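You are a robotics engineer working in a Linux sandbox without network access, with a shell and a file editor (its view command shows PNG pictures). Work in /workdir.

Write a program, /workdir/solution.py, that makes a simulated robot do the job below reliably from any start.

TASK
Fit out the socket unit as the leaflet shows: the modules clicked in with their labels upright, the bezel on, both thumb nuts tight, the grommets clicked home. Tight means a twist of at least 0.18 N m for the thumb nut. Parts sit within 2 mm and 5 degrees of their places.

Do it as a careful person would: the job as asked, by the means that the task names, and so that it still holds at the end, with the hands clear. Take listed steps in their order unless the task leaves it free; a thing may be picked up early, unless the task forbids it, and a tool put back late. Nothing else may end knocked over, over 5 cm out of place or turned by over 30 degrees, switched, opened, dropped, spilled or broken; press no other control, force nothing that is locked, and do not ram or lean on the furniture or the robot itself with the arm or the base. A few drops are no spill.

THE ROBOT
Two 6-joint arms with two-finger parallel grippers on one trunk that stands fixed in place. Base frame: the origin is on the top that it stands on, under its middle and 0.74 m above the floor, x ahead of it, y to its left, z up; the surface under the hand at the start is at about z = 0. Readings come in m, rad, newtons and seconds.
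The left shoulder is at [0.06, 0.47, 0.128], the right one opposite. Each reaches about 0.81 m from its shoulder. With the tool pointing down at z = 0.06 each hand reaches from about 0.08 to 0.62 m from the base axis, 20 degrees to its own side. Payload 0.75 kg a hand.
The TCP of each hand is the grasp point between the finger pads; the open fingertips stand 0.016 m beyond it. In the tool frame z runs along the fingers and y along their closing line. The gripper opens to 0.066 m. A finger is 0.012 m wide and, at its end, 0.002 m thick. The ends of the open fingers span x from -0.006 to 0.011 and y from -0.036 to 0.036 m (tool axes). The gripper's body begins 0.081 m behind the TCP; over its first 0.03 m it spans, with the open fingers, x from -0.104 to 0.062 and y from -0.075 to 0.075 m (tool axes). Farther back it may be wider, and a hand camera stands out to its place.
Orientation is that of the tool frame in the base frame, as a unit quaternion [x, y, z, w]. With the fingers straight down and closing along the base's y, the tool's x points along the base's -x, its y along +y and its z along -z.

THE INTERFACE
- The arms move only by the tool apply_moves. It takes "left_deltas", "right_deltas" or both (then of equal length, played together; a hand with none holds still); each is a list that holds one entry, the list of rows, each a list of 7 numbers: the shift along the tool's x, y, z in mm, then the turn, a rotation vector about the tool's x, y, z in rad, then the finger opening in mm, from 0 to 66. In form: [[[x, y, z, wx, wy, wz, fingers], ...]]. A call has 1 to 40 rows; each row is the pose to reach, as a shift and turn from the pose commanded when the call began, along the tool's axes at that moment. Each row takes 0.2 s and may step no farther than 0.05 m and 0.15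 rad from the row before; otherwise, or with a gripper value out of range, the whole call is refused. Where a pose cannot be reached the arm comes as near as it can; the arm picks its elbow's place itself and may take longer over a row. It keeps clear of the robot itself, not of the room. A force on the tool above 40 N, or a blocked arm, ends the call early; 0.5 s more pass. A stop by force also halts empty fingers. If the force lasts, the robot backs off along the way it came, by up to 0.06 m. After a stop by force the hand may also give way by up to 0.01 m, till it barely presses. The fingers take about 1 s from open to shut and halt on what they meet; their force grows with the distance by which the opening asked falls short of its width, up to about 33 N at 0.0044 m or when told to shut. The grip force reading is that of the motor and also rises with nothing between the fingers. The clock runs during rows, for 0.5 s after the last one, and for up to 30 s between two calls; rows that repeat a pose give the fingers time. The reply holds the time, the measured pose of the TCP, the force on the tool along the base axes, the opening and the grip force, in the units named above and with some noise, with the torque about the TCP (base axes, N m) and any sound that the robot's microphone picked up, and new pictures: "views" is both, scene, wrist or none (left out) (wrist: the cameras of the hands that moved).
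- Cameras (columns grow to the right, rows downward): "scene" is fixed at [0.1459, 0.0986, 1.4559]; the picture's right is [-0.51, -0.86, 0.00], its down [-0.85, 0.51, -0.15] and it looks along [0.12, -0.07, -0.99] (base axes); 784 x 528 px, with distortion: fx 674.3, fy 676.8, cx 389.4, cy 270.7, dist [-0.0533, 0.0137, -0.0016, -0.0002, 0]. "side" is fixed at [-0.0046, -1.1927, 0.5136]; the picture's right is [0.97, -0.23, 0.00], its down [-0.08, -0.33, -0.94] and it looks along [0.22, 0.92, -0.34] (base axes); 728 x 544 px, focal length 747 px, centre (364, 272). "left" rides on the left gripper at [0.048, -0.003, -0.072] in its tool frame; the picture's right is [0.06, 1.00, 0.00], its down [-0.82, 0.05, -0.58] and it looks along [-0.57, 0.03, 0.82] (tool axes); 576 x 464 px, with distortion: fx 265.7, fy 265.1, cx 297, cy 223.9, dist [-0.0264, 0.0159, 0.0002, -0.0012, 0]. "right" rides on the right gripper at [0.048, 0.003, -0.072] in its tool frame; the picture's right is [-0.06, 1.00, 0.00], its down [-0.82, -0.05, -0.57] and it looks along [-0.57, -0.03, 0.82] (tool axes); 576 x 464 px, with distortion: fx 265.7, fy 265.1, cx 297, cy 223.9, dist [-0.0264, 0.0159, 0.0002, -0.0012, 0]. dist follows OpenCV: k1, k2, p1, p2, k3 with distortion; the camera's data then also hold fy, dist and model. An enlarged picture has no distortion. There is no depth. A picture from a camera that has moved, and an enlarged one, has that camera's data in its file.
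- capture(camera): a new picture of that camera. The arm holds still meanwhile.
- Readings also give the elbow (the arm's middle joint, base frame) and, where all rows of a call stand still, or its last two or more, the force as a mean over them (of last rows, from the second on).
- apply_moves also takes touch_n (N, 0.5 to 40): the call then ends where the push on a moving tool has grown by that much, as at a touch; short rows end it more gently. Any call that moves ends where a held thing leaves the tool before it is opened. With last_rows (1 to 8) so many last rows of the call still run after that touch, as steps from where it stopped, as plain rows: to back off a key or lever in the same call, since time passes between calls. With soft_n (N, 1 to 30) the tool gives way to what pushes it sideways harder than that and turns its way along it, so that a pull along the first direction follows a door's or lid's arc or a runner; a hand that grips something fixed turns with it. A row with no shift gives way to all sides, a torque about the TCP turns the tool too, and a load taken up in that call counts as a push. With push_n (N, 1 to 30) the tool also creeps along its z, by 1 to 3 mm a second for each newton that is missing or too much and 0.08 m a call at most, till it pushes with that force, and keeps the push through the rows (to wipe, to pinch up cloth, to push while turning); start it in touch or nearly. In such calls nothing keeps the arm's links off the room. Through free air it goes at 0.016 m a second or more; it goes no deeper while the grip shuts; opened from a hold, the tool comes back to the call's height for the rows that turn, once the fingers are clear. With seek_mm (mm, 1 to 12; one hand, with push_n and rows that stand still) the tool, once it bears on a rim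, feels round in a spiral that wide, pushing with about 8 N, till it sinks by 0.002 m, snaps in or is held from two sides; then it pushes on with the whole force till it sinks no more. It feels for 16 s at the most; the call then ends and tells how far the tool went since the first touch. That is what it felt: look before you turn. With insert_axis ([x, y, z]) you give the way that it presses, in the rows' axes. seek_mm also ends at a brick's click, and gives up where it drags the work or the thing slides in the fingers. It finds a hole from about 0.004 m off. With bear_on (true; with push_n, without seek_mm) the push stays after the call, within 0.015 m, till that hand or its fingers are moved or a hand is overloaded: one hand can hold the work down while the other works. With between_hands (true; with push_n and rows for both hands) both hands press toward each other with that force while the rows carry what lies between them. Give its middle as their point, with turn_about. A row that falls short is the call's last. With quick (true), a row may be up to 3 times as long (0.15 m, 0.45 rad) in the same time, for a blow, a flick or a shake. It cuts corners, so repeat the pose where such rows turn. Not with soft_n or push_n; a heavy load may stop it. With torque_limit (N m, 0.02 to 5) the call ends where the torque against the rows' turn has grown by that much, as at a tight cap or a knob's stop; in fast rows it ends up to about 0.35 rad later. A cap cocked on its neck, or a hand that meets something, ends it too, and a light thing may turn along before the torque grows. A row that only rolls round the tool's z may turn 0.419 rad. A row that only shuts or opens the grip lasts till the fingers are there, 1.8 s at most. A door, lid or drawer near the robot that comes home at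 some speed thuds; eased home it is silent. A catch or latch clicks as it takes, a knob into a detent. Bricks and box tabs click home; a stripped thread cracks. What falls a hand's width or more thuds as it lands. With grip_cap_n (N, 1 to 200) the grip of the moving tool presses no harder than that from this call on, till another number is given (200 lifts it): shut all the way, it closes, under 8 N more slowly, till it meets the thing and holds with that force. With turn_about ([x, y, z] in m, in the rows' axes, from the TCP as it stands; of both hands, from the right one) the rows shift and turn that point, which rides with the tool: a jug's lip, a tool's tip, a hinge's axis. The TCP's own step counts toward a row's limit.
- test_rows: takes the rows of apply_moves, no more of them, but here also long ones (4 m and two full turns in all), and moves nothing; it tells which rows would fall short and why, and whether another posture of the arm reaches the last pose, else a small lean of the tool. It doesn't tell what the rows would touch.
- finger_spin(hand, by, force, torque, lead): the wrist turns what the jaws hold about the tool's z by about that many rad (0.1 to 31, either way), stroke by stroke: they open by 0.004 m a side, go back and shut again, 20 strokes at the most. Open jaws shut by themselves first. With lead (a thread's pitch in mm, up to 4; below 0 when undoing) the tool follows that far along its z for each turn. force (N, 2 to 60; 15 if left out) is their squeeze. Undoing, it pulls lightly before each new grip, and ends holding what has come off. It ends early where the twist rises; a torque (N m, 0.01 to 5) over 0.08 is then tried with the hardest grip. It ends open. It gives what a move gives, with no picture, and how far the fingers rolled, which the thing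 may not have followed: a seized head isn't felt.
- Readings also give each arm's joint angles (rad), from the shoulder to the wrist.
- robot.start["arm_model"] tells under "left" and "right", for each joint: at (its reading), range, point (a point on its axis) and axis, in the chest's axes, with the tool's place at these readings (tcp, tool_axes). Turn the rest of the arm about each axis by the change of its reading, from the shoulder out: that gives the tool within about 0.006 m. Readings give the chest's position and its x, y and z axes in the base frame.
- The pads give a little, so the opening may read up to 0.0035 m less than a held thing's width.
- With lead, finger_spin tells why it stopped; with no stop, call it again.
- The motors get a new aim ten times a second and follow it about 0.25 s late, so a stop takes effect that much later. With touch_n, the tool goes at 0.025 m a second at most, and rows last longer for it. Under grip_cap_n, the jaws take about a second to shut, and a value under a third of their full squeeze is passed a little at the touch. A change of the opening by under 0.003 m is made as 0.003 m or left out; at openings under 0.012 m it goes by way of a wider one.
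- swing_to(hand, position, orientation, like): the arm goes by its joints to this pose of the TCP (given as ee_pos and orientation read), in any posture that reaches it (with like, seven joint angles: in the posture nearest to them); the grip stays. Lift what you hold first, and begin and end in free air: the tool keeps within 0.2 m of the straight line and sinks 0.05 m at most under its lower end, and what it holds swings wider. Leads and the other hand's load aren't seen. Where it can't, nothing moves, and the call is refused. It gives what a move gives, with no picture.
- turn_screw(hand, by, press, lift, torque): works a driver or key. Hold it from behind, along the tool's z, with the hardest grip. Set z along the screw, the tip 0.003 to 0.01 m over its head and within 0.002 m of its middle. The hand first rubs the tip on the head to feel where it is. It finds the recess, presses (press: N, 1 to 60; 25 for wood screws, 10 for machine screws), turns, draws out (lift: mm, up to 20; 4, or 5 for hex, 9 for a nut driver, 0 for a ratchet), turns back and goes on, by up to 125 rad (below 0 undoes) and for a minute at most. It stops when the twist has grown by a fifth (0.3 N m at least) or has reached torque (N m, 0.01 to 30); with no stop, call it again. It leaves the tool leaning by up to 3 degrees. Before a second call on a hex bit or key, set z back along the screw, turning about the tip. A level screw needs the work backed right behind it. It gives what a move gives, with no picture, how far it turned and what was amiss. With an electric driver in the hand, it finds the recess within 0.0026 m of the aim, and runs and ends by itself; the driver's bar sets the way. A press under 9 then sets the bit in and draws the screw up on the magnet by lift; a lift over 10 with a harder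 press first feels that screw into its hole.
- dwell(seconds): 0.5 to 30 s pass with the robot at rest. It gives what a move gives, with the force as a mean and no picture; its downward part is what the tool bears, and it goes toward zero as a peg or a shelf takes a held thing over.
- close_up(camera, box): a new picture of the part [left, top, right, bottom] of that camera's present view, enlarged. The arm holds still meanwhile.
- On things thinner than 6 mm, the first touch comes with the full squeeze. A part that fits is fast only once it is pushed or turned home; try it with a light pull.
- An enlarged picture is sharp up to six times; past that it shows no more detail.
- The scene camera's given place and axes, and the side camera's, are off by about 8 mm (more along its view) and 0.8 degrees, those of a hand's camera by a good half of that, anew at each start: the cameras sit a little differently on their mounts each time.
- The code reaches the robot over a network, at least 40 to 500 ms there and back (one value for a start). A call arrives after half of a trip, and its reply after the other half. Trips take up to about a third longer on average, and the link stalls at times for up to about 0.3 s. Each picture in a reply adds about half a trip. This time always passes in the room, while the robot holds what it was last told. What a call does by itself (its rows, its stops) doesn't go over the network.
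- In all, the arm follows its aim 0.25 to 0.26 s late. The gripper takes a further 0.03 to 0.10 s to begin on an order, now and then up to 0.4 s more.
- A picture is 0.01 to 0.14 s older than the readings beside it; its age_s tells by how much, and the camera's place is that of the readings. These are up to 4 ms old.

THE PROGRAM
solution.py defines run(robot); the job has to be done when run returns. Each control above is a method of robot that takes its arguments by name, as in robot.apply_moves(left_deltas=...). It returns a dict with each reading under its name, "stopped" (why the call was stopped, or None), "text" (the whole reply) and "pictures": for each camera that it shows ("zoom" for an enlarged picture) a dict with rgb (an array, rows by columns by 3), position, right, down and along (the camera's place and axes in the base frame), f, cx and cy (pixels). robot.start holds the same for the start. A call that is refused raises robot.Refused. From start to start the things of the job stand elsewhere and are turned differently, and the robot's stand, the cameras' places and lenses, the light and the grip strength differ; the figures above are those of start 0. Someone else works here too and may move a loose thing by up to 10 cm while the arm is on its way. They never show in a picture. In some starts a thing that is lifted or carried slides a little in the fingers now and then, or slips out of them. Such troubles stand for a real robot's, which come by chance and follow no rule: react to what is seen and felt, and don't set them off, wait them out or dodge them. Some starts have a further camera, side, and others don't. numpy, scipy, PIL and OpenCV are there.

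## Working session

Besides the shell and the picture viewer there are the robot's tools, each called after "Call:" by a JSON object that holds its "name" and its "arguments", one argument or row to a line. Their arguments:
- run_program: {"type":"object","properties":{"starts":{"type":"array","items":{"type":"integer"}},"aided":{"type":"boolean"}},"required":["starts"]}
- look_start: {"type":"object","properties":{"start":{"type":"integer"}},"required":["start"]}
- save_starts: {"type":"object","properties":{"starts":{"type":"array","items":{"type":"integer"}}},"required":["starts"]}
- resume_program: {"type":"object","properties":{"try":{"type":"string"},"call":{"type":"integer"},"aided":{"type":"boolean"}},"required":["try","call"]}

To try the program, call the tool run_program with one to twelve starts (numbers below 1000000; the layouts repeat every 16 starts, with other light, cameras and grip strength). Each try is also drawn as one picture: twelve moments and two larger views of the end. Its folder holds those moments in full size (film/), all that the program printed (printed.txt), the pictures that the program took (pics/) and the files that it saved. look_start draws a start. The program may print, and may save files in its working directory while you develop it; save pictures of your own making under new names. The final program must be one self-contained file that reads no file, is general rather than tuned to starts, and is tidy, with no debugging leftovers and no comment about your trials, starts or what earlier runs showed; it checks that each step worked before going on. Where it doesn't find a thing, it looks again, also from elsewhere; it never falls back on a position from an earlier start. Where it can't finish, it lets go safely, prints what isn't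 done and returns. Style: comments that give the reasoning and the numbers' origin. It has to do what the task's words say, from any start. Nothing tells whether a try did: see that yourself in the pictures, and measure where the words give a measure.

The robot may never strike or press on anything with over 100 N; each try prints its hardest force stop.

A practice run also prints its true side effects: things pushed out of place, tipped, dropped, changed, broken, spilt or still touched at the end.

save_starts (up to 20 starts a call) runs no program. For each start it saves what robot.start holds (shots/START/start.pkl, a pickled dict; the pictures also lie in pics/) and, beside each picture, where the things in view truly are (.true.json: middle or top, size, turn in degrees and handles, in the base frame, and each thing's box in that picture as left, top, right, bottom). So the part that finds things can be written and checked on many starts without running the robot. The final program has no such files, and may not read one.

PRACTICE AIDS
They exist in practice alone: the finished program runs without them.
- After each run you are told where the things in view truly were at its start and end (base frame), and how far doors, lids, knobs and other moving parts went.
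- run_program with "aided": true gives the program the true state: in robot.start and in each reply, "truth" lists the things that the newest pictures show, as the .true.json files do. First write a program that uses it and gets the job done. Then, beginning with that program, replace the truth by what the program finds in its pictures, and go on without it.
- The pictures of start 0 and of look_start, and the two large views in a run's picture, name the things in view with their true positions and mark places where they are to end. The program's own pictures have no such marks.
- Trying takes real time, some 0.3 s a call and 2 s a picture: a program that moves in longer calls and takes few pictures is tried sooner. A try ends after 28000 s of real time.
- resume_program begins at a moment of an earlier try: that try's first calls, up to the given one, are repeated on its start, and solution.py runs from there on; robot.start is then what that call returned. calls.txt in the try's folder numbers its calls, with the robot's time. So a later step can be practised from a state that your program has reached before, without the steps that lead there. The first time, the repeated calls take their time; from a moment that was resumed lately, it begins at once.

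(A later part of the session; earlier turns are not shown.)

```bash
cd /workdir && ls && wc -l src/*.py && cat build.py && cat exp/devkit.py exp/full.py exp/e10.py
```

```text
build.py
dev.py
ed.py
exp
pics
runs
shots
solution.py
src
start0
tmp
tools_mont.py
   178 src/a_geom.py
   345 src/b_see.py
    91 src/c_kin.py
   233 src/d_arm.py
   226 src/e_parts.py
   152 src/f_cal.py
   328 src/g_bench.py
   124 src/h_plan.py
   389 src/i_do.py
    16 src/j_run.py
  2082 total
import glob,sys
src=''.join(open(f).read() for f in sorted(glob.glob('/workdir/src/[a-y]_*.py')))
for f in sys.argv[1:]: src+=open(f).read()
compile(src,'solution.py','exec'); open('/workdir/solution.py','w').write(src); print(len(src.split('\n')),'lines')


# ================================================================ development only
import threading, os, sys, time, pickle
np.set_printoptions(precision=2, suppress=True, linewidth=200)
def watchdog(sec):
    def f():
        threading.Event().wait(sec); print('WATCHDOG', flush=True); os._exit(3)
    threading.Thread(target=f, daemon=True).start()
class Spy:
    """Logs every call."""
    def __init__(s, robot):
        s._r = robot; s.first = s.start = robot.start; s.before = 0; s.Refused = robot.Refused; s.log = []; s.truth = {}; s.note(robot.start); s.t0=time.time(); s.spent={}
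    def note(s, r):
        for t in r.get('truth') or []: s.truth.setdefault(t['name'], []); 
        names = {t['name'] for t in r.get('truth') or []}
        s.latest = r.get('truth') or getattr(s, 'latest', [])
    def __getattr__(s, name):
        f = getattr(s._r, name)
        def call(**k):
            t = time.time(); r = f(**k); s.note(r); dt=time.time()-t
            a=s.spent.setdefault(name,[0,0.]); a[0]+=1; a[1]+=dt
            s.log.append((name, k, {a: b for a, b in r.items() if a not in ('pictures',)}, dt)); return r
        return call
def brief(r):
    keep=[l for l in r['text'].split('\n') if not re.match(r'(left|right)[_ ]|chest|t:',l)]
    return ' / '.join(keep)[:600]
def truth_pose_errors(b, truth):
    out=[]
    for th in b.loose():
        if th.pose is None: out.append(th.name[:8]+':LOST'); continue
        w=th.name.split(); key=w[1] if w[0] in('first','second','blue','yellow') else w[0]
        c=[t for t in truth if key in t['name'] and t['name']!='bezel rest']
        d=min((norm(np.array(t['centre'][:2])-th.middle()[:2]) for t in c),default=-1e-3)
        out.append('%.0f'%(d*1000))
    return ' '.join(out)
def keep(b,name='state.pkl'):
    d=dict(arms=[dict((k,v) for k,v in a.__dict__.items() if k in('offsets','mount','given_mount','learnt','aim','asked','gains','hold','adrift'))|dict(load=a.load and a.load.name,grasp=a.load and a.load.kind.grasps.index(a.grasp)) for a in b.arms],
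           scene=(b.scene.fix,b.scene.gains),things=[dict((k,v) for k,v in t.__dict__.items() if k not in('kind','shape','tried')) for t in [b.housing]+b.parts],
           scenery=[([LEAFLET,CARTON,REST].index(t.kind),t.pose) for t in b.scenery],start=dict(b.robot.first),calls=len(b.robot.log)+b.robot.before)
    pickle.dump(d,open(name,'wb'))
def revive(robot,path,cls):
    d=pickle.load(open(path,'rb')); now=robot.start; robot.start=robot.first=d['start']; robot.before=d['calls']; b=cls(robot)
    for t,v in zip([b.housing]+b.parts,d['things']): t.__dict__.update(v)
    r=robot.dwell(seconds=.5) if hasattr(robot,'_r') else None
    for a,v in zip(b.arms,d['arms']):
        a.__dict__.update(v); a.load=next((p for p in b.parts if p.name==v['load']),None)
        if a.load: a.grasp=a.load.kind.grasps[v.get('grasp') or 0]
        if r: a.read(r)
        if a.asked>1: a.asked*=MM
    b.scene.fix,b.scene.gains=d['scene']
    for k,p in d['scenery']: t=Thing('scenery',[LEAFLET,CARTON,REST][k]); t.pose=p; b.scenery.append(t)
    b.housing.shape=b.assembly()
    return b

DBG=dict(n=0,on=True,loud=False)
def snap(view,shape,T,label,others=(),size=320):
    DBG['n']+=1
    v=view.around(carry(T,shape.middle),norm(shape.corners-shape.middle).max()+.005,1e9); sc=size/max(v.rgb.shape)
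    im=cv2.resize((255*(v.rgb[...,::-1]/255.)**.7).astype('u1'),None,fx=sc,fy=sc,interpolation=cv2.INTER_AREA if sc<1 else cv2.INTER_CUBIC)
    for u in v.project(carry(T,shape.points[v.shows(shape,T,shape.points,others)])): cv2.circle(im,tuple(np.round(((u+.5)*sc-.5)*8).astype(int).tolist()),7,(0,0,255),-1,cv2.LINE_AA,3)
    cv2.putText(im,'%d %s'%(DBG['n'],label),(2,14),0,.45,(255,255,255)); cv2.imwrite('dbg%03d.jpg'%DBG['n'],im)
_refine,_fit_near=refine,fit_near
def refine(views,shape,T,doubt,expected=None,others=(),*a,**k):
    fit=_refine(views,shape,T,doubt,expected,others,*a,**k); who=sys._getframe(1).f_code.co_name
    if who not in('fit_near','sight_housing','survey','track','<genexpr>','<listcomp>') and DBG['on']:
        snap(views[0],shape,fit.pose,'%s %.2f'%(who,fit.support),others)
        if DBG['loud']: print('   ',DBG['n'],who,'%.2f'%fit.support,gap(T,fit.pose)*np.r_[[1000]*3,[57.3]*3])
    return fit
_track=track
def track(view,shape,T,doubt,others=(),starts=()):
    fit=_track(view,shape,T,doubt,others,starts); who=sys._getframe(1).f_code.co_name
    if DBG['on']: snap(view,shape,fit.pose,'%s %.2f'%(who,fit.support),others)
    if DBG['loud']: print('   ',DBG['n'],who,'%.2f'%fit.support,gap(T,fit.pose)*np.r_[[1000]*3,[57.3]*3])
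    return fit
def fit_near(view,thing,poses,radius,others,*a):
    r=_fit_near(view,thing,poses,radius,others,*a); who=sys._getframe(1).f_code.co_name
    if who=='fit_lying': who='lying' if not a else 'askew'
    if who not in('undisturbed','<genexpr>','spot','lying') or (who=='undisturbed' and r[0]<SURE) or (who=='lying' and r[0]>.45 and view.pose[2,3]<.6):
        snap(view,thing.shape,r[1],'%s %.2f'%(who,r[0]),others)
        if DBG['loud']: print('   ',DBG['n'],who,thing.name,'%.2f'%r[0],gap(thing.pose,r[1])*np.r_[[1000]*3,[57.3]*3] if thing.pose is not None else carry(r[1],thing.shape.middle)*1000)
    return r
def sound(r):
    return ' '.join(l for l in r['text'].split('\n') if not re.match(r'(left|right)[_ ]|chest|t:|truth|picture',l))[:300]

_out=[]
def P(*a):
    if not _out: _out.append(open('out.txt','w'))
    print(*[round(x,4) if isinstance(x,float) else x for x in a],file=_out[0],flush=True)
def print(*a,_p=print,**k):
    if 'file' in k or not DBG.get('quiet'): return _p(*a,**k)
    P(*a)
_run=run
_fit=Fitter.fit
_survey=Fitter.survey
def stamp(b): return 'call %d t=%.0f wall=%.0f cpu=%.0f'%(len(b.robot.log)+b.robot.before,max(a.reply['t'] for a in b.arms),time.time()-b.robot.t0,time.process_time())
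def survey(b):
    _survey(b); P('== survey',stamp(b),[[round(float(m),1) for m in v] for v in b.misses.values()],[t.name for t in b.loose() if t.pose is None],len(b.scenery)); keep(b,'state_s.pkl')
def fit(b,part):
    _fit(b,part); P('==',part.name,part.fitted,stamp(b)); keep(b,'state%d.pkl'%b.parts.index(part))
Fitter.survey,Fitter.fit=survey,fit
def print(*a,_p=print,**k):
    if 'file' not in k and not str(a[0]).startswith(' '): DBG['quiet']=False; _p(*a,flush=True); DBG['quiet']=True
    return _p(*a,**k)
def run(robot):
    watchdog(5400); robot=Spy(robot); DBG['quiet']=DBG['loud']=True
    try: _run(robot)
    finally: pickle.dump(robot.log,open('log.pkl','wb'))
def run(robot):
    watchdog(1500); robot=Spy(robot); DBG['quiet']=DBG['loud']=True; t0=time.time()
    b=revive(robot,'/workdir/runs/018_start16/state.pkl',Fitter)
    for a in b.arms: a.adrift=False
    b.lodge(b.bezel,0.)
    try:
        for p in b.parts[9:]:
            b.fit(p); print('==',p.name,p.fitted,b.arms[0].reply['t'],b.arms[1].reply['t'],time.time()-t0)
            if not p.fitted: break
        for a in b.arms: b.park(a)
    finally: pickle.dump(robot.log,open('log.pkl','wb'))
```

```bash
cd /workdir && cat src/a_geom.py src/b_see.py src/c_kin.py
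```

```text
import collections
import contextlib
import copy
import functools
import itertools
import math
import operator
import re

import cv2
import numpy as np
from scipy.spatial import ConvexHull
from scipy.spatial.transform import Rotation

MM = 1e-3
DEG = np.pi / 180
X, Y, Z = np.eye(3)
RANDOM = np.random.default_rng(0)


# ---------------------------------------------------------------- poses (4 x 4, metres)

def turn(vector):
    """The pose that only turns, by a rotation vector."""
    T = np.eye(4)
    T[:3, :3] = Rotation.from_rotvec(vector).as_matrix()
    return T


def shift(x, y=None, z=None):
    """The pose that only shifts, by a vector or by three numbers."""
    T = np.eye(4)
    T[:3, 3] = x if y is None else (x, y, z)
    return T


def inv(T):
    out = np.eye(4)
    out[:3, :3] = T[:3, :3].T
    out[:3, 3] = -T[:3, :3].T @ T[:3, 3]
    return out


def carry(T, points):
    return points @ T[:3, :3].T + T[:3, 3]


def rotvec(T):
    return Rotation.from_matrix(T[:3, :3]).as_rotvec()


def gap(A, B):
    """The shift and the turn (base axes) that lead from pose A to pose B."""
    return np.r_[B[:3, 3] - A[:3, 3], rotvec(B @ inv(A))]


def nudge(T, step):
    """T shifted by step[:3] and turned about its own origin by step[3:] (base axes)."""
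    out = turn(step[3:]) @ T
    out[:3, 3] = T[:3, 3] + step[:3]
    return out


def norm(v):
    return np.linalg.norm(v, axis=-1)


def raised(T, height):
    return shift(0, 0, height) @ T


def heading(T):
    return np.arctan2(T[1, 0], T[0, 0])


def level(T, z):
    """T stood level at height z, with its heading kept."""
    return shift(T[0, 3], T[1, 3], z) @ turn(Z * heading(T))


DOWN = turn(Y * np.pi)      # fingers straight down, closing along y


# ---------------------------------------------------------------- shapes

def slab(size_x, size_y, z0, z1, x=0.0, y=0.0):
    """Corners of a box, from millimetres: the lower ring, then the upper one."""
    ring = np.array([(-1, -1), (1, -1), (1, 1), (-1, 1)]) * (size_x / 2, size_y / 2) + (x, y)
    return np.array([(*p, z) for z in (z0, z1) for p in ring]) * MM


def drum(diameter, z0, z1, x=0.0, y=0.0, sides=24):
    """Corners of an upright cylinder, likewise."""
    a = np.arange(sides) * 2 * np.pi / sides
    ring = np.c_[np.cos(a), np.sin(a)] * diameter / 2 / np.cos(np.pi / sides) + (x, y)
    return np.array([(*p, z) for z in (z0, z1) for p in ring]) * MM


def rim(prism):
    """The edges round the top of a slab or drum."""
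    top = prism[len(prism) // 2:]
    return list(zip(top, np.roll(top, -1, axis=0)))


def edges_of(prism):
    """All its edges; a drum has no upright ones."""
    n = len(prism) // 2
    return rim(prism) + rim(prism[::-1]) + (list(zip(prism[:n], prism[n:])) if n == 4 else [])


def planes_of(corners):
    """A convex solid as its faces' planes: normal and offset, positive outside."""
    return np.unique(np.round(ConvexHull(corners).equations, 6), axis=0)


def placed(T, solids):
    back = inv(T)
    return [planes @ back for planes in solids]


def distance(points, planes):
    """How far points lie outside a convex solid (too little, off its corners)."""
    return (points @ planes[:, :3].T + planes[:, 3]).max(axis=-1)


def spread(segments, step):
    """Points along segments, about one step apart, each with its stretch of the segment."""
    points, stretches = [], []
    for a, b in segments:
        n = max(1, round(norm(b - a) / step))
        points += [a + (b - a) * (i + 0.5) / n for i in range(n)]
        stretches += [(b - a) / n] * n
    return np.array(points), np.array(stretches)


def skin(corners, step):
    """Points on the faces of a convex solid, about one step apart and clear of its edges."""
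    hull, points = ConvexHull(corners), []
    for plane in planes_of(corners):
        face = hull.points[np.abs(hull.points @ plane[:3] + plane[3]) < 1e-5]
        middle = face.mean(axis=0)
        sides = face[1:] - face[0]
        u = sides[norm(sides).argmin()] / norm(sides).min()
        axes = np.array([u, np.cross(plane[:3], u)])
        sizes = np.ptp((face - middle) @ axes.T, axis=0)
        counts = np.maximum(np.round(sizes / step), 1).astype(int)
        grid = itertools.product(*((np.arange(n) + 0.5) / n - 0.5 for n in counts))
        points += [middle + (np.array(cell) * sizes) @ axes for cell in grid]
    points = np.array(points)
    return points[distance(points, planes_of(corners)) < 1e-5]


def outline(corners, step):
    """Points all over a slab or drum: its corners, its edges and its faces."""
    return np.vstack([corners, spread(edges_of(corners), step)[0], skin(corners, 1.5 * step)])


class Shape:
    """A thing as the cameras and the hands meet it: convex solids, edges, coloured faces."""

    def __init__(self, prisms, edges, paint=(), step=3 * MM):
        self.prisms, self.corners = list(prisms), np.vstack(prisms)
        self.solids = [planes_of(p) for p in prisms]
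        self.points, self.stretches = spread(edges, step)
        self.paint = list(paint)            # pairs of a colour's name and points that have it
        self.middle = (self.corners.min(axis=0) + self.corners.max(axis=0)) / 2

    def joined(self, part, T, painted):
        """This shape with another one fixed to it at T; of that, only the edges that stay bare count."""
        both = copy.copy(self)
        both.prisms = self.prisms + [carry(T, p) for p in part.prisms]
        both.solids = self.solids + placed(T, part.solids)
        points = np.vstack([self.points, carry(T, part.points)])
        stretches = np.vstack([self.stretches, part.stretches @ T[:3, :3].T])
        bare = np.min([distance(points, planes) for planes in both.solids], axis=0) > -0.5 * MM
        both.points, both.stretches = points[bare], stretches[bare]
        both.paint = self.paint + [(name, carry(T, spots)) for name, spots in part.paint if painted]
        return both


# ---------------------------------------------------------------- pictures

class View:
    """One picture, with the best known pose of its camera and the solids that block its sight."""

    def __init__(self, picture, camera_pose=None, blockers=(), gains=1.0):
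        self.rgb = np.clip(picture["rgb"] * np.float32(gains), 0, 255).astype(np.uint8)
        self.focal = np.array([picture["f"], picture.get("fy", picture["f"])], float)
        self.centre = np.array([picture["cx"], picture["cy"]], float) - 0.5     # to pixel middles
        self.lens = np.array(picture.get("dist", np.zeros(5)), float)
        self.pose = given_pose(picture) if camera_pose is None else camera_pose
        self.blockers = list(blockers)

    def project(self, points):
        c = carry(inv(self.pose), points)
        depth = np.maximum(c[..., 2], 1e-3)
        x, y = c[..., 0] / depth, c[..., 1] / depth
        r2 = np.minimum(x * x + y * y, 3.0)
        k1, k2, p1, p2 = self.lens[:4]
        radial = 1 + r2 * (k1 + k2 * r2)
        bent = np.stack([x * radial + 2 * p1 * x * y + p2 * (r2 + 2 * x * x),
                         y * radial + p1 * (r2 + 2 * y * y) + 2 * p2 * x * y], axis=-1)
        return bent * self.focal + self.centre

    def depth(self, points):
        return (points - self.pose[:3, 3]) @ self.pose[:3, 2]

    def scale(self, point):
        """Pixels a metre at that point."""
        return self.focal[0] / max(self.depth(point), 0.02)

    def margin(self, points):
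        """How many pixels inside the picture points lie."""
        uv = self.project(points)
        inside = np.minimum(uv, np.array(self.rgb.shape[1::-1]) - 1 - uv).min(axis=-1)
        return np.where(self.depth(points) > 0.02, inside, -1e3)

    def clear(self, points, solids, slack):
        """Which points no solid hides; the solids count as smaller by slack."""
        seen = np.ones(len(points), bool)
        rays = self.pose[:3, 3] - points
        for planes in solids:
            start = points @ planes[:, :3].T + planes[:, 3] + slack
            rate = rays @ planes[:, :3].T
            cross = -start / np.where(np.abs(rate) < 1e-12, 1e-12, rate)
            enter = np.where(rate < -1e-12, cross, 0).max(axis=1)
            leave = np.where(rate > -1e-12, cross, 1).min(axis=1)
            seen &= enter >= leave
        return seen

    def hides(self, planes, point, radius):
        """Whether a solid may hide anything within a radius of a point."""
        return not self.clear(point[None], [planes], -radius)[0]

    def faces(self, shape, T, points):
        """Which points of a shape at pose T aren't hidden by the shape itself."""
        return self.clear(carry(T, points), placed(T, shape.solids), 0.15 * MM)

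    def open_to(self, points, others=()):
        """Which points lie in the picture, and behind nothing else."""
        return (self.margin(points) > 3) & self.clear(points, [*self.blockers, *others], -0.7 * MM)

    def shows(self, shape, T, points, others=()):
        return self.faces(shape, T, points) & self.open_to(carry(T, points), others)

    def around(self, point, radius, scale):
        """The part within a radius of a point, shrunk to at most that many pixels a metre."""
        size = np.array(self.rgb.shape[1::-1])
        middle, reach = self.project(point), 1.25 * radius * self.scale(point) + 6
        low = np.clip(np.floor(middle - reach), 0, size - 16).astype(int)
        high = np.clip(np.ceil(middle + reach), low + 16, size).astype(int)
        new = np.maximum(np.round((high - low) * min(1.0, scale / self.scale(point))), 8).astype(int)
        part = copy.copy(self)
        part.rgb = cv2.resize(self.rgb[low[1]:high[1], low[0]:high[0]], tuple(map(int, new)),
                              interpolation=cv2.INTER_AREA)
        factor = new / (high - low)
        part.focal, part.centre = self.focal * factor, (self.centre - low + 0.5) * factor - 0.5
        return part

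    def tones(self):
        """Logarithmic brightness, so that an edge is as strong in shade as in light."""
        return np.log(self.rgb.astype(np.float32) + 20)

    def trace(self, T, points, stretches):
        """Edge points in the picture: place, unit normal and half of the stretch that each stands for."""
        uv = self.project(carry(T, points))
        half = self.project(carry(T, points + stretches / 2)) - uv
        along = half / (norm(half)[:, None] + 1e-9)
        return uv, along[:, ::-1] * (-1, 1), half


def given_pose(picture):
    axes = np.array([picture["right"], picture["down"], picture["along"]], float).T
    T = shift(np.array(picture["position"], float))
    T[:3, :3] = Rotation.from_matrix(axes).as_matrix()
    return T


def sample(image, uv):
    flat = uv.reshape(len(uv), -1, 2).astype(np.float32)
    values = cv2.remap(image, flat, None, cv2.INTER_LINEAR, borderMode=cv2.BORDER_REPLICATE)
    return values.reshape(*uv.shape[:-1], -1)


def edge_candidates(tones, uv, normal, half, reach):
    """The four strongest edges across each edge point: offsets (px) and strengths (0 to 1)."""
    across = np.arange(-np.ceil(reach) - 2, np.ceil(reach) + 2.1, 0.5)
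    along = half * np.maximum(1, 2.5 / (norm(half) + 1e-9))[:, None]
    grid = (uv[:, None, None] + np.linspace(-1, 1, 9)[:, None, None] * along[:, None, None]
            + across[:, None] * normal[:, None, None])
    profile = sample(tones, grid).mean(axis=1)
    slope = norm(profile[:, 4:] - profile[:, :-4])
    slope = (slope[:, :-2] + 2 * slope[:, 1:-1] + slope[:, 2:]) / 4
    before, here, after = slope[:, :-2], slope[:, 1:-1], slope[:, 2:]
    offset = across[4:-4] + 0.25 * (before - after) / np.minimum(before - 2 * here + after, -1e-9)
    # Most of a profile crosses no edge, so its lower slopes tell the picture's grain.
    grain = 0.015 + 1.5 * np.percentile(slope, 25)
    strength = np.where((here > before) & (here >= after), np.maximum(here - grain, 0), 0)
    best = np.argsort(-strength, axis=1)[:, :4]
    strength = np.take_along_axis(strength, best, axis=1)
    return np.take_along_axis(offset, best, axis=1), strength / (strength + 0.12)


class Fit:
    """A fitted pose, how many edge points it shows, the share of them that was found, and what they tell."""

    def __init__(self, pose, count=0, support=0.0, information=None):
        self.pose, self.count, self.support, self.information = pose, count, support, information


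def refine(views, shape, T, doubt, expected=None, others=(), widths=(1.2 * MM, 0.6 * MM, 0.3 * MM, 0.2 * MM)):
    """Lay the shape's edges on those of the pictures, from a pose that is about right.

    Each edge point weighs the picture's edges near it, within widths that narrow from round to
    round. doubt (a 6 x 6 covariance, as in gap) tells how far the pose may leave the expected one.
    """
    expected = T if expected is None else expected
    stiffness = np.linalg.inv(doubt)
    tones = [view.tones() for view in views]
    for width in widths:
        found = []
        for view, image in zip(views, tones):
            seen = view.shows(shape, T, shape.points, others)
            if seen.sum() < 8:
                continue
            points = shape.points[seen]
            uv, normal, half = view.trace(T, points, shape.stretches[seen])
            scale = view.scale(carry(T, shape.middle))
            sigma = max(width * scale, 0.65)
            # Bevels and blur bias whole edges alike, so many points tell little more than 30.
            error = np.hypot(0.25, 0.12 * MM * scale) * np.sqrt(max(1, len(points) / 30))
            found.append((view, points, uv, normal, sigma, error,
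                          *edge_candidates(image, uv, normal, half, 3 * sigma)))
        if not found:
            return Fit(T)
        for _ in range(3):
            information, pull, shares = np.zeros((6, 6)), np.zeros(6), []
            for view, points, uv, normal, sigma, error, offset, strength in found:
                world = carry(T, points)
                now = view.project(world)
                slope = np.stack([((view.project(world + 1e-5 * axis) - now) * normal).sum(axis=1) / 1e-5
                                  for axis in (X, Y, Z)], axis=1)
                J = np.c_[slope, np.cross(world - T[:3, 3], slope)] / error
                miss = offset - ((now - uv) * normal).sum(axis=1)[:, None]
                weight = strength * np.exp(-0.5 * (miss / sigma) ** 2)
                weight /= weight.sum(axis=1, keepdims=True) + 0.15
                shares.append(weight.sum(axis=1))
                information += J.T @ (J * shares[-1][:, None])
                pull += J.T @ (weight * miss).sum(axis=1) / error
            T = nudge(T, np.linalg.solve(information + stiffness, pull + stiffness @ gap(T, expected)))
    shares = np.concatenate(shares)
    return Fit(T, len(shares), shares.mean(), information)


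def track(view, shape, T, doubt, others=(), starts=()):
    """Fit a shape that has probably stayed at T; starts are other poses from which to try.

    A wide search can be led astray by edges behind the thing, or to a tilt at which the thing
    hides its own faint edges. So it has to explain clearly more, and more yet for each degree.
    """
    def merit(fit):
        return (fit.support - 0.15) * fit.count * (1 - 0.012 * norm(gap(T, fit.pose)[3:]) / DEG)

    close = refine([view], shape, T, doubt, None, others, np.array([0.5, 0.3, 0.2, 0.2]) * MM)
    wide = max((refine([view], shape, start, doubt, start, others, np.geomspace(2, 0.2, 5) * MM)
                for start in [T, *(starts if close.support < 0.6 else ())]), key=merit)
    return wide if merit(wide) > 1.07 * merit(close) else close


def doubt(shifts, turns, frame=np.eye(4)):
    """A covariance from standard deviations in mm and degrees, along the axes of a frame."""
    axes = np.kron(np.eye(2), frame[:3, :3])
    return axes @ np.diag(np.r_[np.multiply(shifts, MM), np.multiply(turns, DEG)] ** 2) @ axes.T


def edge_maps(view):
    """For eight directions, how clearly each pixel lies on or beside an edge that faces that way."""
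    tones = cv2.GaussianBlur(view.tones(), (0, 0), 0.8)
    gx, gy = (cv2.Sobel(tones, cv2.CV_32F, *d) / 8 for d in ((1, 0), (0, 1)))
    xx, xy, yy = (cv2.blur((a * b).sum(axis=2), (3, 3)) for a, b in ((gx, gx), (gx, gy), (gy, gy)))
    maps = []
    for angle in np.arange(8) * np.pi / 8:
        c, s = np.float32(np.cos(angle)), np.float32(np.sin(angle))
        across = np.maximum(c * c * xx + 2 * c * s * xy + s * s * yy, 0)
        strength = np.maximum(np.sqrt(across) - 1.5 * np.sqrt(np.maximum(xx + yy - across, 0)), 0)
        maps.append(strength / (strength + 0.04))
    return maps


# Colours as log(red / green) and log(blue / green), measured on the parts; light hardly changes them.
HUES = {"green": (-0.58, -0.45), "orange": (0.47, -0.70), "purple": (0.26, 0.47), "blue": (-0.38, 0.44),
        "yellow": (0.14, -1.15), "pink": (0.40, 0.10), "red": (1.12, -0.15), "brass": (0.21, -0.92),
        "card": (0.25, -0.45), "wood": (0.22, -0.38)}
WOOD = np.array([96, 74, 46.5])     # the table's red, green and blue in a usual picture


def colour_map(rgb, name):
    """How well each pixel has one of the HUES, or is any "grey", "dark", "light" or "glossy" dark (0 to 1)."""
    tones = np.log(rgb.astype(np.float32) + 12)
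    a, b = tones[..., 0] - tones[..., 1], tones[..., 2] - tones[..., 1]

    def like(hue, strength, spread):
        x, y = HUES[hue]
        along, across = (a * x + b * y) / (x * x + y * y), (a * y - b * x) / math.hypot(x, y)
        return np.exp(-0.5 * (((along - strength) / 0.22) ** 2 + (across / spread) ** 2))

    if name in HUES:
        # Glare washes out about half of a colour; a washed-out plastic mustn't be mixed up with the table.
        washed = 0.6 * like(name, 0.6, 0.16) * (1 if name in ("wood", "card") else 1 - like("wood", 1, 0.2))
        return np.maximum(like(name, 1, 0.12), washed)
    grey = np.exp(-0.5 * (a * a + (b + 0.02) ** 2) / 0.14 ** 2)
    # The mean tone is about 4.0 on a module's body, 4.35 on the housing and 4.9 on the bezel.
    dark = (4.6 - tones.mean(axis=-1)) / 0.35
    side = {"grey": 1, "dark": dark, "glossy": np.maximum(dark, 0.4), "light": 0.7 - dark}
    return grey * np.clip(side[name], 0, 1)


def search(view, shape, poses, radius, others=(), scale=1200.0, alone=False):
    """Try each pose at every shift within a radius; gives (score, pose) for each, the best first.

    The score (0 to 1) is the geometric mean of the shares of edges met, of faces that have their
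    colours and, for a thing alone on the table, of bare wood round it. What is hidden counts as 0.3.
    """
    middle = carry(poses[0], shape.middle)
    part = view.around(middle, radius + norm(shape.corners - shape.middle).max() * 1.3, scale)
    reach = int(np.ceil(radius * part.scale(middle)))
    rim_width = 2 + 2 * MM * part.scale(middle)
    maps = dict(enumerate(edge_maps(part)))
    maps.update({name: colour_map(cv2.blur(part.rgb, (3, 3)), name) for name in {"wood", *dict(shape.paint)}})
    side = 2 * reach + 1
    windows = {key: np.lib.stride_tricks.sliding_window_view(np.pad(image, reach, constant_values=0.1),
                                                             (side, side))
               for key, image in maps.items()}

    def total(key, uv):
        column, row = np.clip(np.round(uv).astype(int), 0, np.array(part.rgb.shape[1::-1]) - 1).T
        return windows[key][row, column].sum(axis=0)

    results = []
    for T in poses:
        facing = part.faces(shape, T, shape.points)
        seen = facing & part.open_to(carry(T, shape.points), others)
        if seen.sum() < 12:
            continue
        uv, normal, _ = part.trace(T, shape.points[seen], shape.stretches[seen])
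        way = np.round(np.arctan2(normal[:, 1], normal[:, 0]) / (np.pi / 8)).astype(int) % 8
        terms = [(1, sum(total(k, uv[way == k]) for k in range(8)) / len(uv))]
        for name, points in shape.paint:
            points = points[part.shows(shape, T, points, others)]
            if len(points):
                terms.append((min(1, len(points) / 12), total(name, part.project(carry(T, points))) / len(points)))
        if alone:
            terms.append((1, total("wood", halo(part.project(carry(T, shape.corners)), rim_width)) / 32))
        score = np.exp(sum(w * np.log(share + 0.01) for w, share in terms) / sum(w for w, _ in terms))
        score = 0.3 + (score - 0.3) * min(seen.sum() / min(facing.sum(), 130), 1)
        row, column = np.unravel_index(score.argmax(), score.shape)
        # The shift in the picture is taken as a shift across the table.
        spot = carry(T, shape.middle)
        here = part.project(spot)
        slope = np.stack([part.project(spot + MM * axis) - here for axis in (X, Y)], axis=1) / MM
        step = np.linalg.solve(slope.T @ slope + 1e3 * np.eye(2), slope.T @ (column - reach, row - reach))
        results.append((float(score[row, column]), shift(*step, 0) @ T))
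    return sorted(results, key=lambda result: -result[0])


def rating(view, shape, fit, others=(), scale=1200.0, alone=False):
    """How sure a fit is (0 to 1): the colours tell what it is, the edges whether it lies exactly so."""
    found = search(view, shape, [fit.pose], 0.0, others, scale, alone)
    return np.sqrt(fit.support * found[0][0]) if found else 0.0


def hue_share(view, shape, T, others):
    """The share of a shape's first coloured faces that is seen to have that colour."""
    name, points = shape.paint[0]
    points = carry(T, points[view.shows(shape, T, points, others)])
    return colour_map(sample(view.rgb, view.project(points)), name).mean() if len(points) else 0.0


def halo(uv, width):
    """32 points that lie that far outside the outline of some points in a picture."""
    ring = cv2.convexHull(uv.astype(np.float32))[:, 0].astype(float)
    sides = np.roll(ring, -1, axis=0) - ring
    lengths = norm(sides) + 1e-9
    way = (np.arange(32) + 0.5) / 32 * lengths.sum()
    k = np.searchsorted(np.cumsum(lengths), way)
    along = sides[k] / lengths[k, None]
    return ring[k] + along * (way - np.cumsum(lengths)[k] + lengths[k])[:, None] + width * along[:, ::-1] * (1, -1)


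class Camera:
    """The scene camera. Its given pose is off by some 8 mm and 0.8 degrees, which `fix` makes good."""

    def __init__(self, robot, name):
        self.robot, self.name = robot, name
        self.first = robot.start["pictures"][name]
        self.fix = np.eye(4)
        # Each camera has its own cast and brightness; the table's wood, which all see at first, evens them out.
        pixels = self.first["rgb"].reshape(-1, 3).astype(float)
        wood = pixels[(pixels[:, 0] > 1.2 * pixels[:, 2]) & (pixels[:, 1] > 25)]
        self.gains = np.clip(WOOD / np.median(wood, axis=0), 0.6, 1.5) if len(wood) > 1000 else 1.0

    def frame(self):
        """What the whole picture would take in now."""
        return View(self.first, self.fix @ given_pose(self.first))

    def view(self, picture):
        return View(picture, self.fix @ given_pose(picture), gains=self.gains)

    def look(self, points=None):
        """A new picture: the whole one, or the enlarged part that holds these points."""
        if points is None:
            return self.view(self.robot.capture(camera=self.name)["pictures"][self.name])
        size = np.array(self.first["rgb"].shape[1::-1])
        uv = np.clip(self.frame().project(points), 0, size)
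        low, high = uv.min(axis=0), uv.max(axis=0)
        half = size / 2 * np.clip(((high - low) / size).max(), 1 / 6, 1)
        middle = np.clip((low + high) / 2, half, size - half)
        box = [int(round(v)) for v in (*(middle - half), *(middle + half))]
        return self.view(self.robot.close_up(camera=self.name, box=box)["pictures"]["zoom"])


def cube(middle, reach):
    return middle + reach * np.array(list(itertools.product((-1, 1), repeat=3)))


# ---------------------------------------------------------------- the arms' kinematics

def about(axis, angle):
    """Rotation matrices about the x, y or z axis (0, 1, 2), for one angle or many."""
    c, s = np.cos(angle), np.sin(angle)
    R = np.zeros(np.shape(angle) + (3, 3))
    i, j = (axis + 1) % 3, (axis + 2) % 3
    R[..., axis, axis] = 1
    R[..., i, i], R[..., i, j], R[..., j, i], R[..., j, j] = c, -s, s, c
    return R


class Chain:
    """The six turning joints of an arm: waist, shoulder, elbow, forearm roll, wrist bend, wrist roll.

    Both arms are alike but for the sense in which three joints are read. The links' lengths are
    those between the joint axes of robot.start["arm_model"].
    """
    UPPER = np.array([0.06, 0.0, 0.3])      # shoulder to elbow, with the shoulder at 0
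    FORE, HAND = 0.3, 0.2                   # elbow to wrist, wrist to TCP
    TOOL = about(1, np.pi / 2)              # the tool's z runs along the hand's link

    def __init__(self, model, chest):
        joints = [0, 1, 3, 4, 5, 6]
        self.sense = np.where([1, 0, 0, 1, 0, 1], np.sign(model["axis"][0][2]), 1.0)
        self.limits = np.sort(np.array(model["range"])[joints] * self.sense[:, None], axis=1)
        self.shoulder = np.array(model["point"][1]) + np.round(chest, 3)

    def forward(self, q):
        """The tool's pose, and a point and the direction of each joint's axis."""
        waist = about(2, q[..., 0])
        upper = waist @ about(1, q[..., 1])
        fore = upper @ about(1, q[..., 2] - np.pi / 2)
        rolled = fore @ about(0, q[..., 3])
        bent = rolled @ about(1, q[..., 4])
        elbow = self.shoulder + upper @ self.UPPER
        wrist = elbow + self.FORE * fore[..., 0]
        T = np.zeros(q.shape[:-1] + (4, 4))
        T[..., :3, :3] = bent @ about(0, q[..., 5]) @ self.TOOL
        T[..., :3, 3], T[..., 3, 3] = wrist + self.HAND * bent[..., 0], 1
        shoulder = np.broadcast_to(self.shoulder, elbow.shape)
        points = np.stack([shoulder, shoulder, elbow, wrist, wrist, wrist], axis=-2)
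        axes = np.stack([waist[..., 2], waist[..., 1], upper[..., 1],
                         fore[..., 0], rolled[..., 1], bent[..., 0]], axis=-2)
        return T, points, axes

    def pose(self, q):
        return self.forward(q)[0]

    def inverse(self, T):
        """Joint angles for one pose or many, elbow up and wrist bent down; out of reach, stretched."""
        R = T[..., :3, :3] @ self.TOOL.T
        wrist = T[..., :3, 3] - self.HAND * R[..., 0] - self.shoulder
        upper, span = norm(self.UPPER), norm(wrist)
        kink = np.arctan2(self.UPPER[0], self.UPPER[2])

        def corner(a, b, c):
            return np.arccos(np.clip((a * a + b * b - c * c) / (2 * a * b), -1, 1))

        waist = np.arctan2(wrist[..., 1], wrist[..., 0])
        shoulder = np.arccos(wrist[..., 2] / span) - corner(upper, span, self.FORE) - kink
        elbow = np.pi - corner(upper, self.FORE, span) + kink
        M = np.swapaxes(about(2, waist) @ about(1, shoulder + elbow - np.pi / 2), -1, -2) @ R
        return np.stack([waist, shoulder, elbow, np.arctan2(M[..., 1, 0], -M[..., 2, 0]),
                         np.arccos(np.clip(M[..., 0, 0], -1, 1)),
                         np.arctan2(M[..., 0, 1], M[..., 0, 2])], axis=-1)

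    def jacobian(self, q):
        T, points, axes = self.forward(q)
        return np.c_[np.cross(axes, T[:3, 3] - points), axes].T


def way_between(start, goal):
    """Joint angles on the straight way between two postures, in steps that one row can take."""
    span = np.abs(goal - start)
    count = int(np.ceil(max(span @ (0.6, 0.6, 0.45, 0.2, 0.2, 0) / 0.04, span.sum() / 0.115, 1)))
    return start + (goal - start) * np.linspace(0, 1, count + 1)[1:, None]


def least_squares(residual, count, rounds=4):
    """Gauss-Newton from zero; residuals beyond three standard deviations count less and less."""
    x = np.zeros(count)
    for k in range(rounds):
        r = residual(x)
        if k < 2:
            J = np.stack([(residual(x + step) - r) / 1e-6 for step in 1e-6 * np.eye(count)], axis=1)
        weight = 1 / (1 + (r / 3) ** 2) if k > 1 else np.ones(len(r))
        x -= np.linalg.solve(J.T @ (J * weight[:, None]), J.T @ (weight * r))
    return x
```

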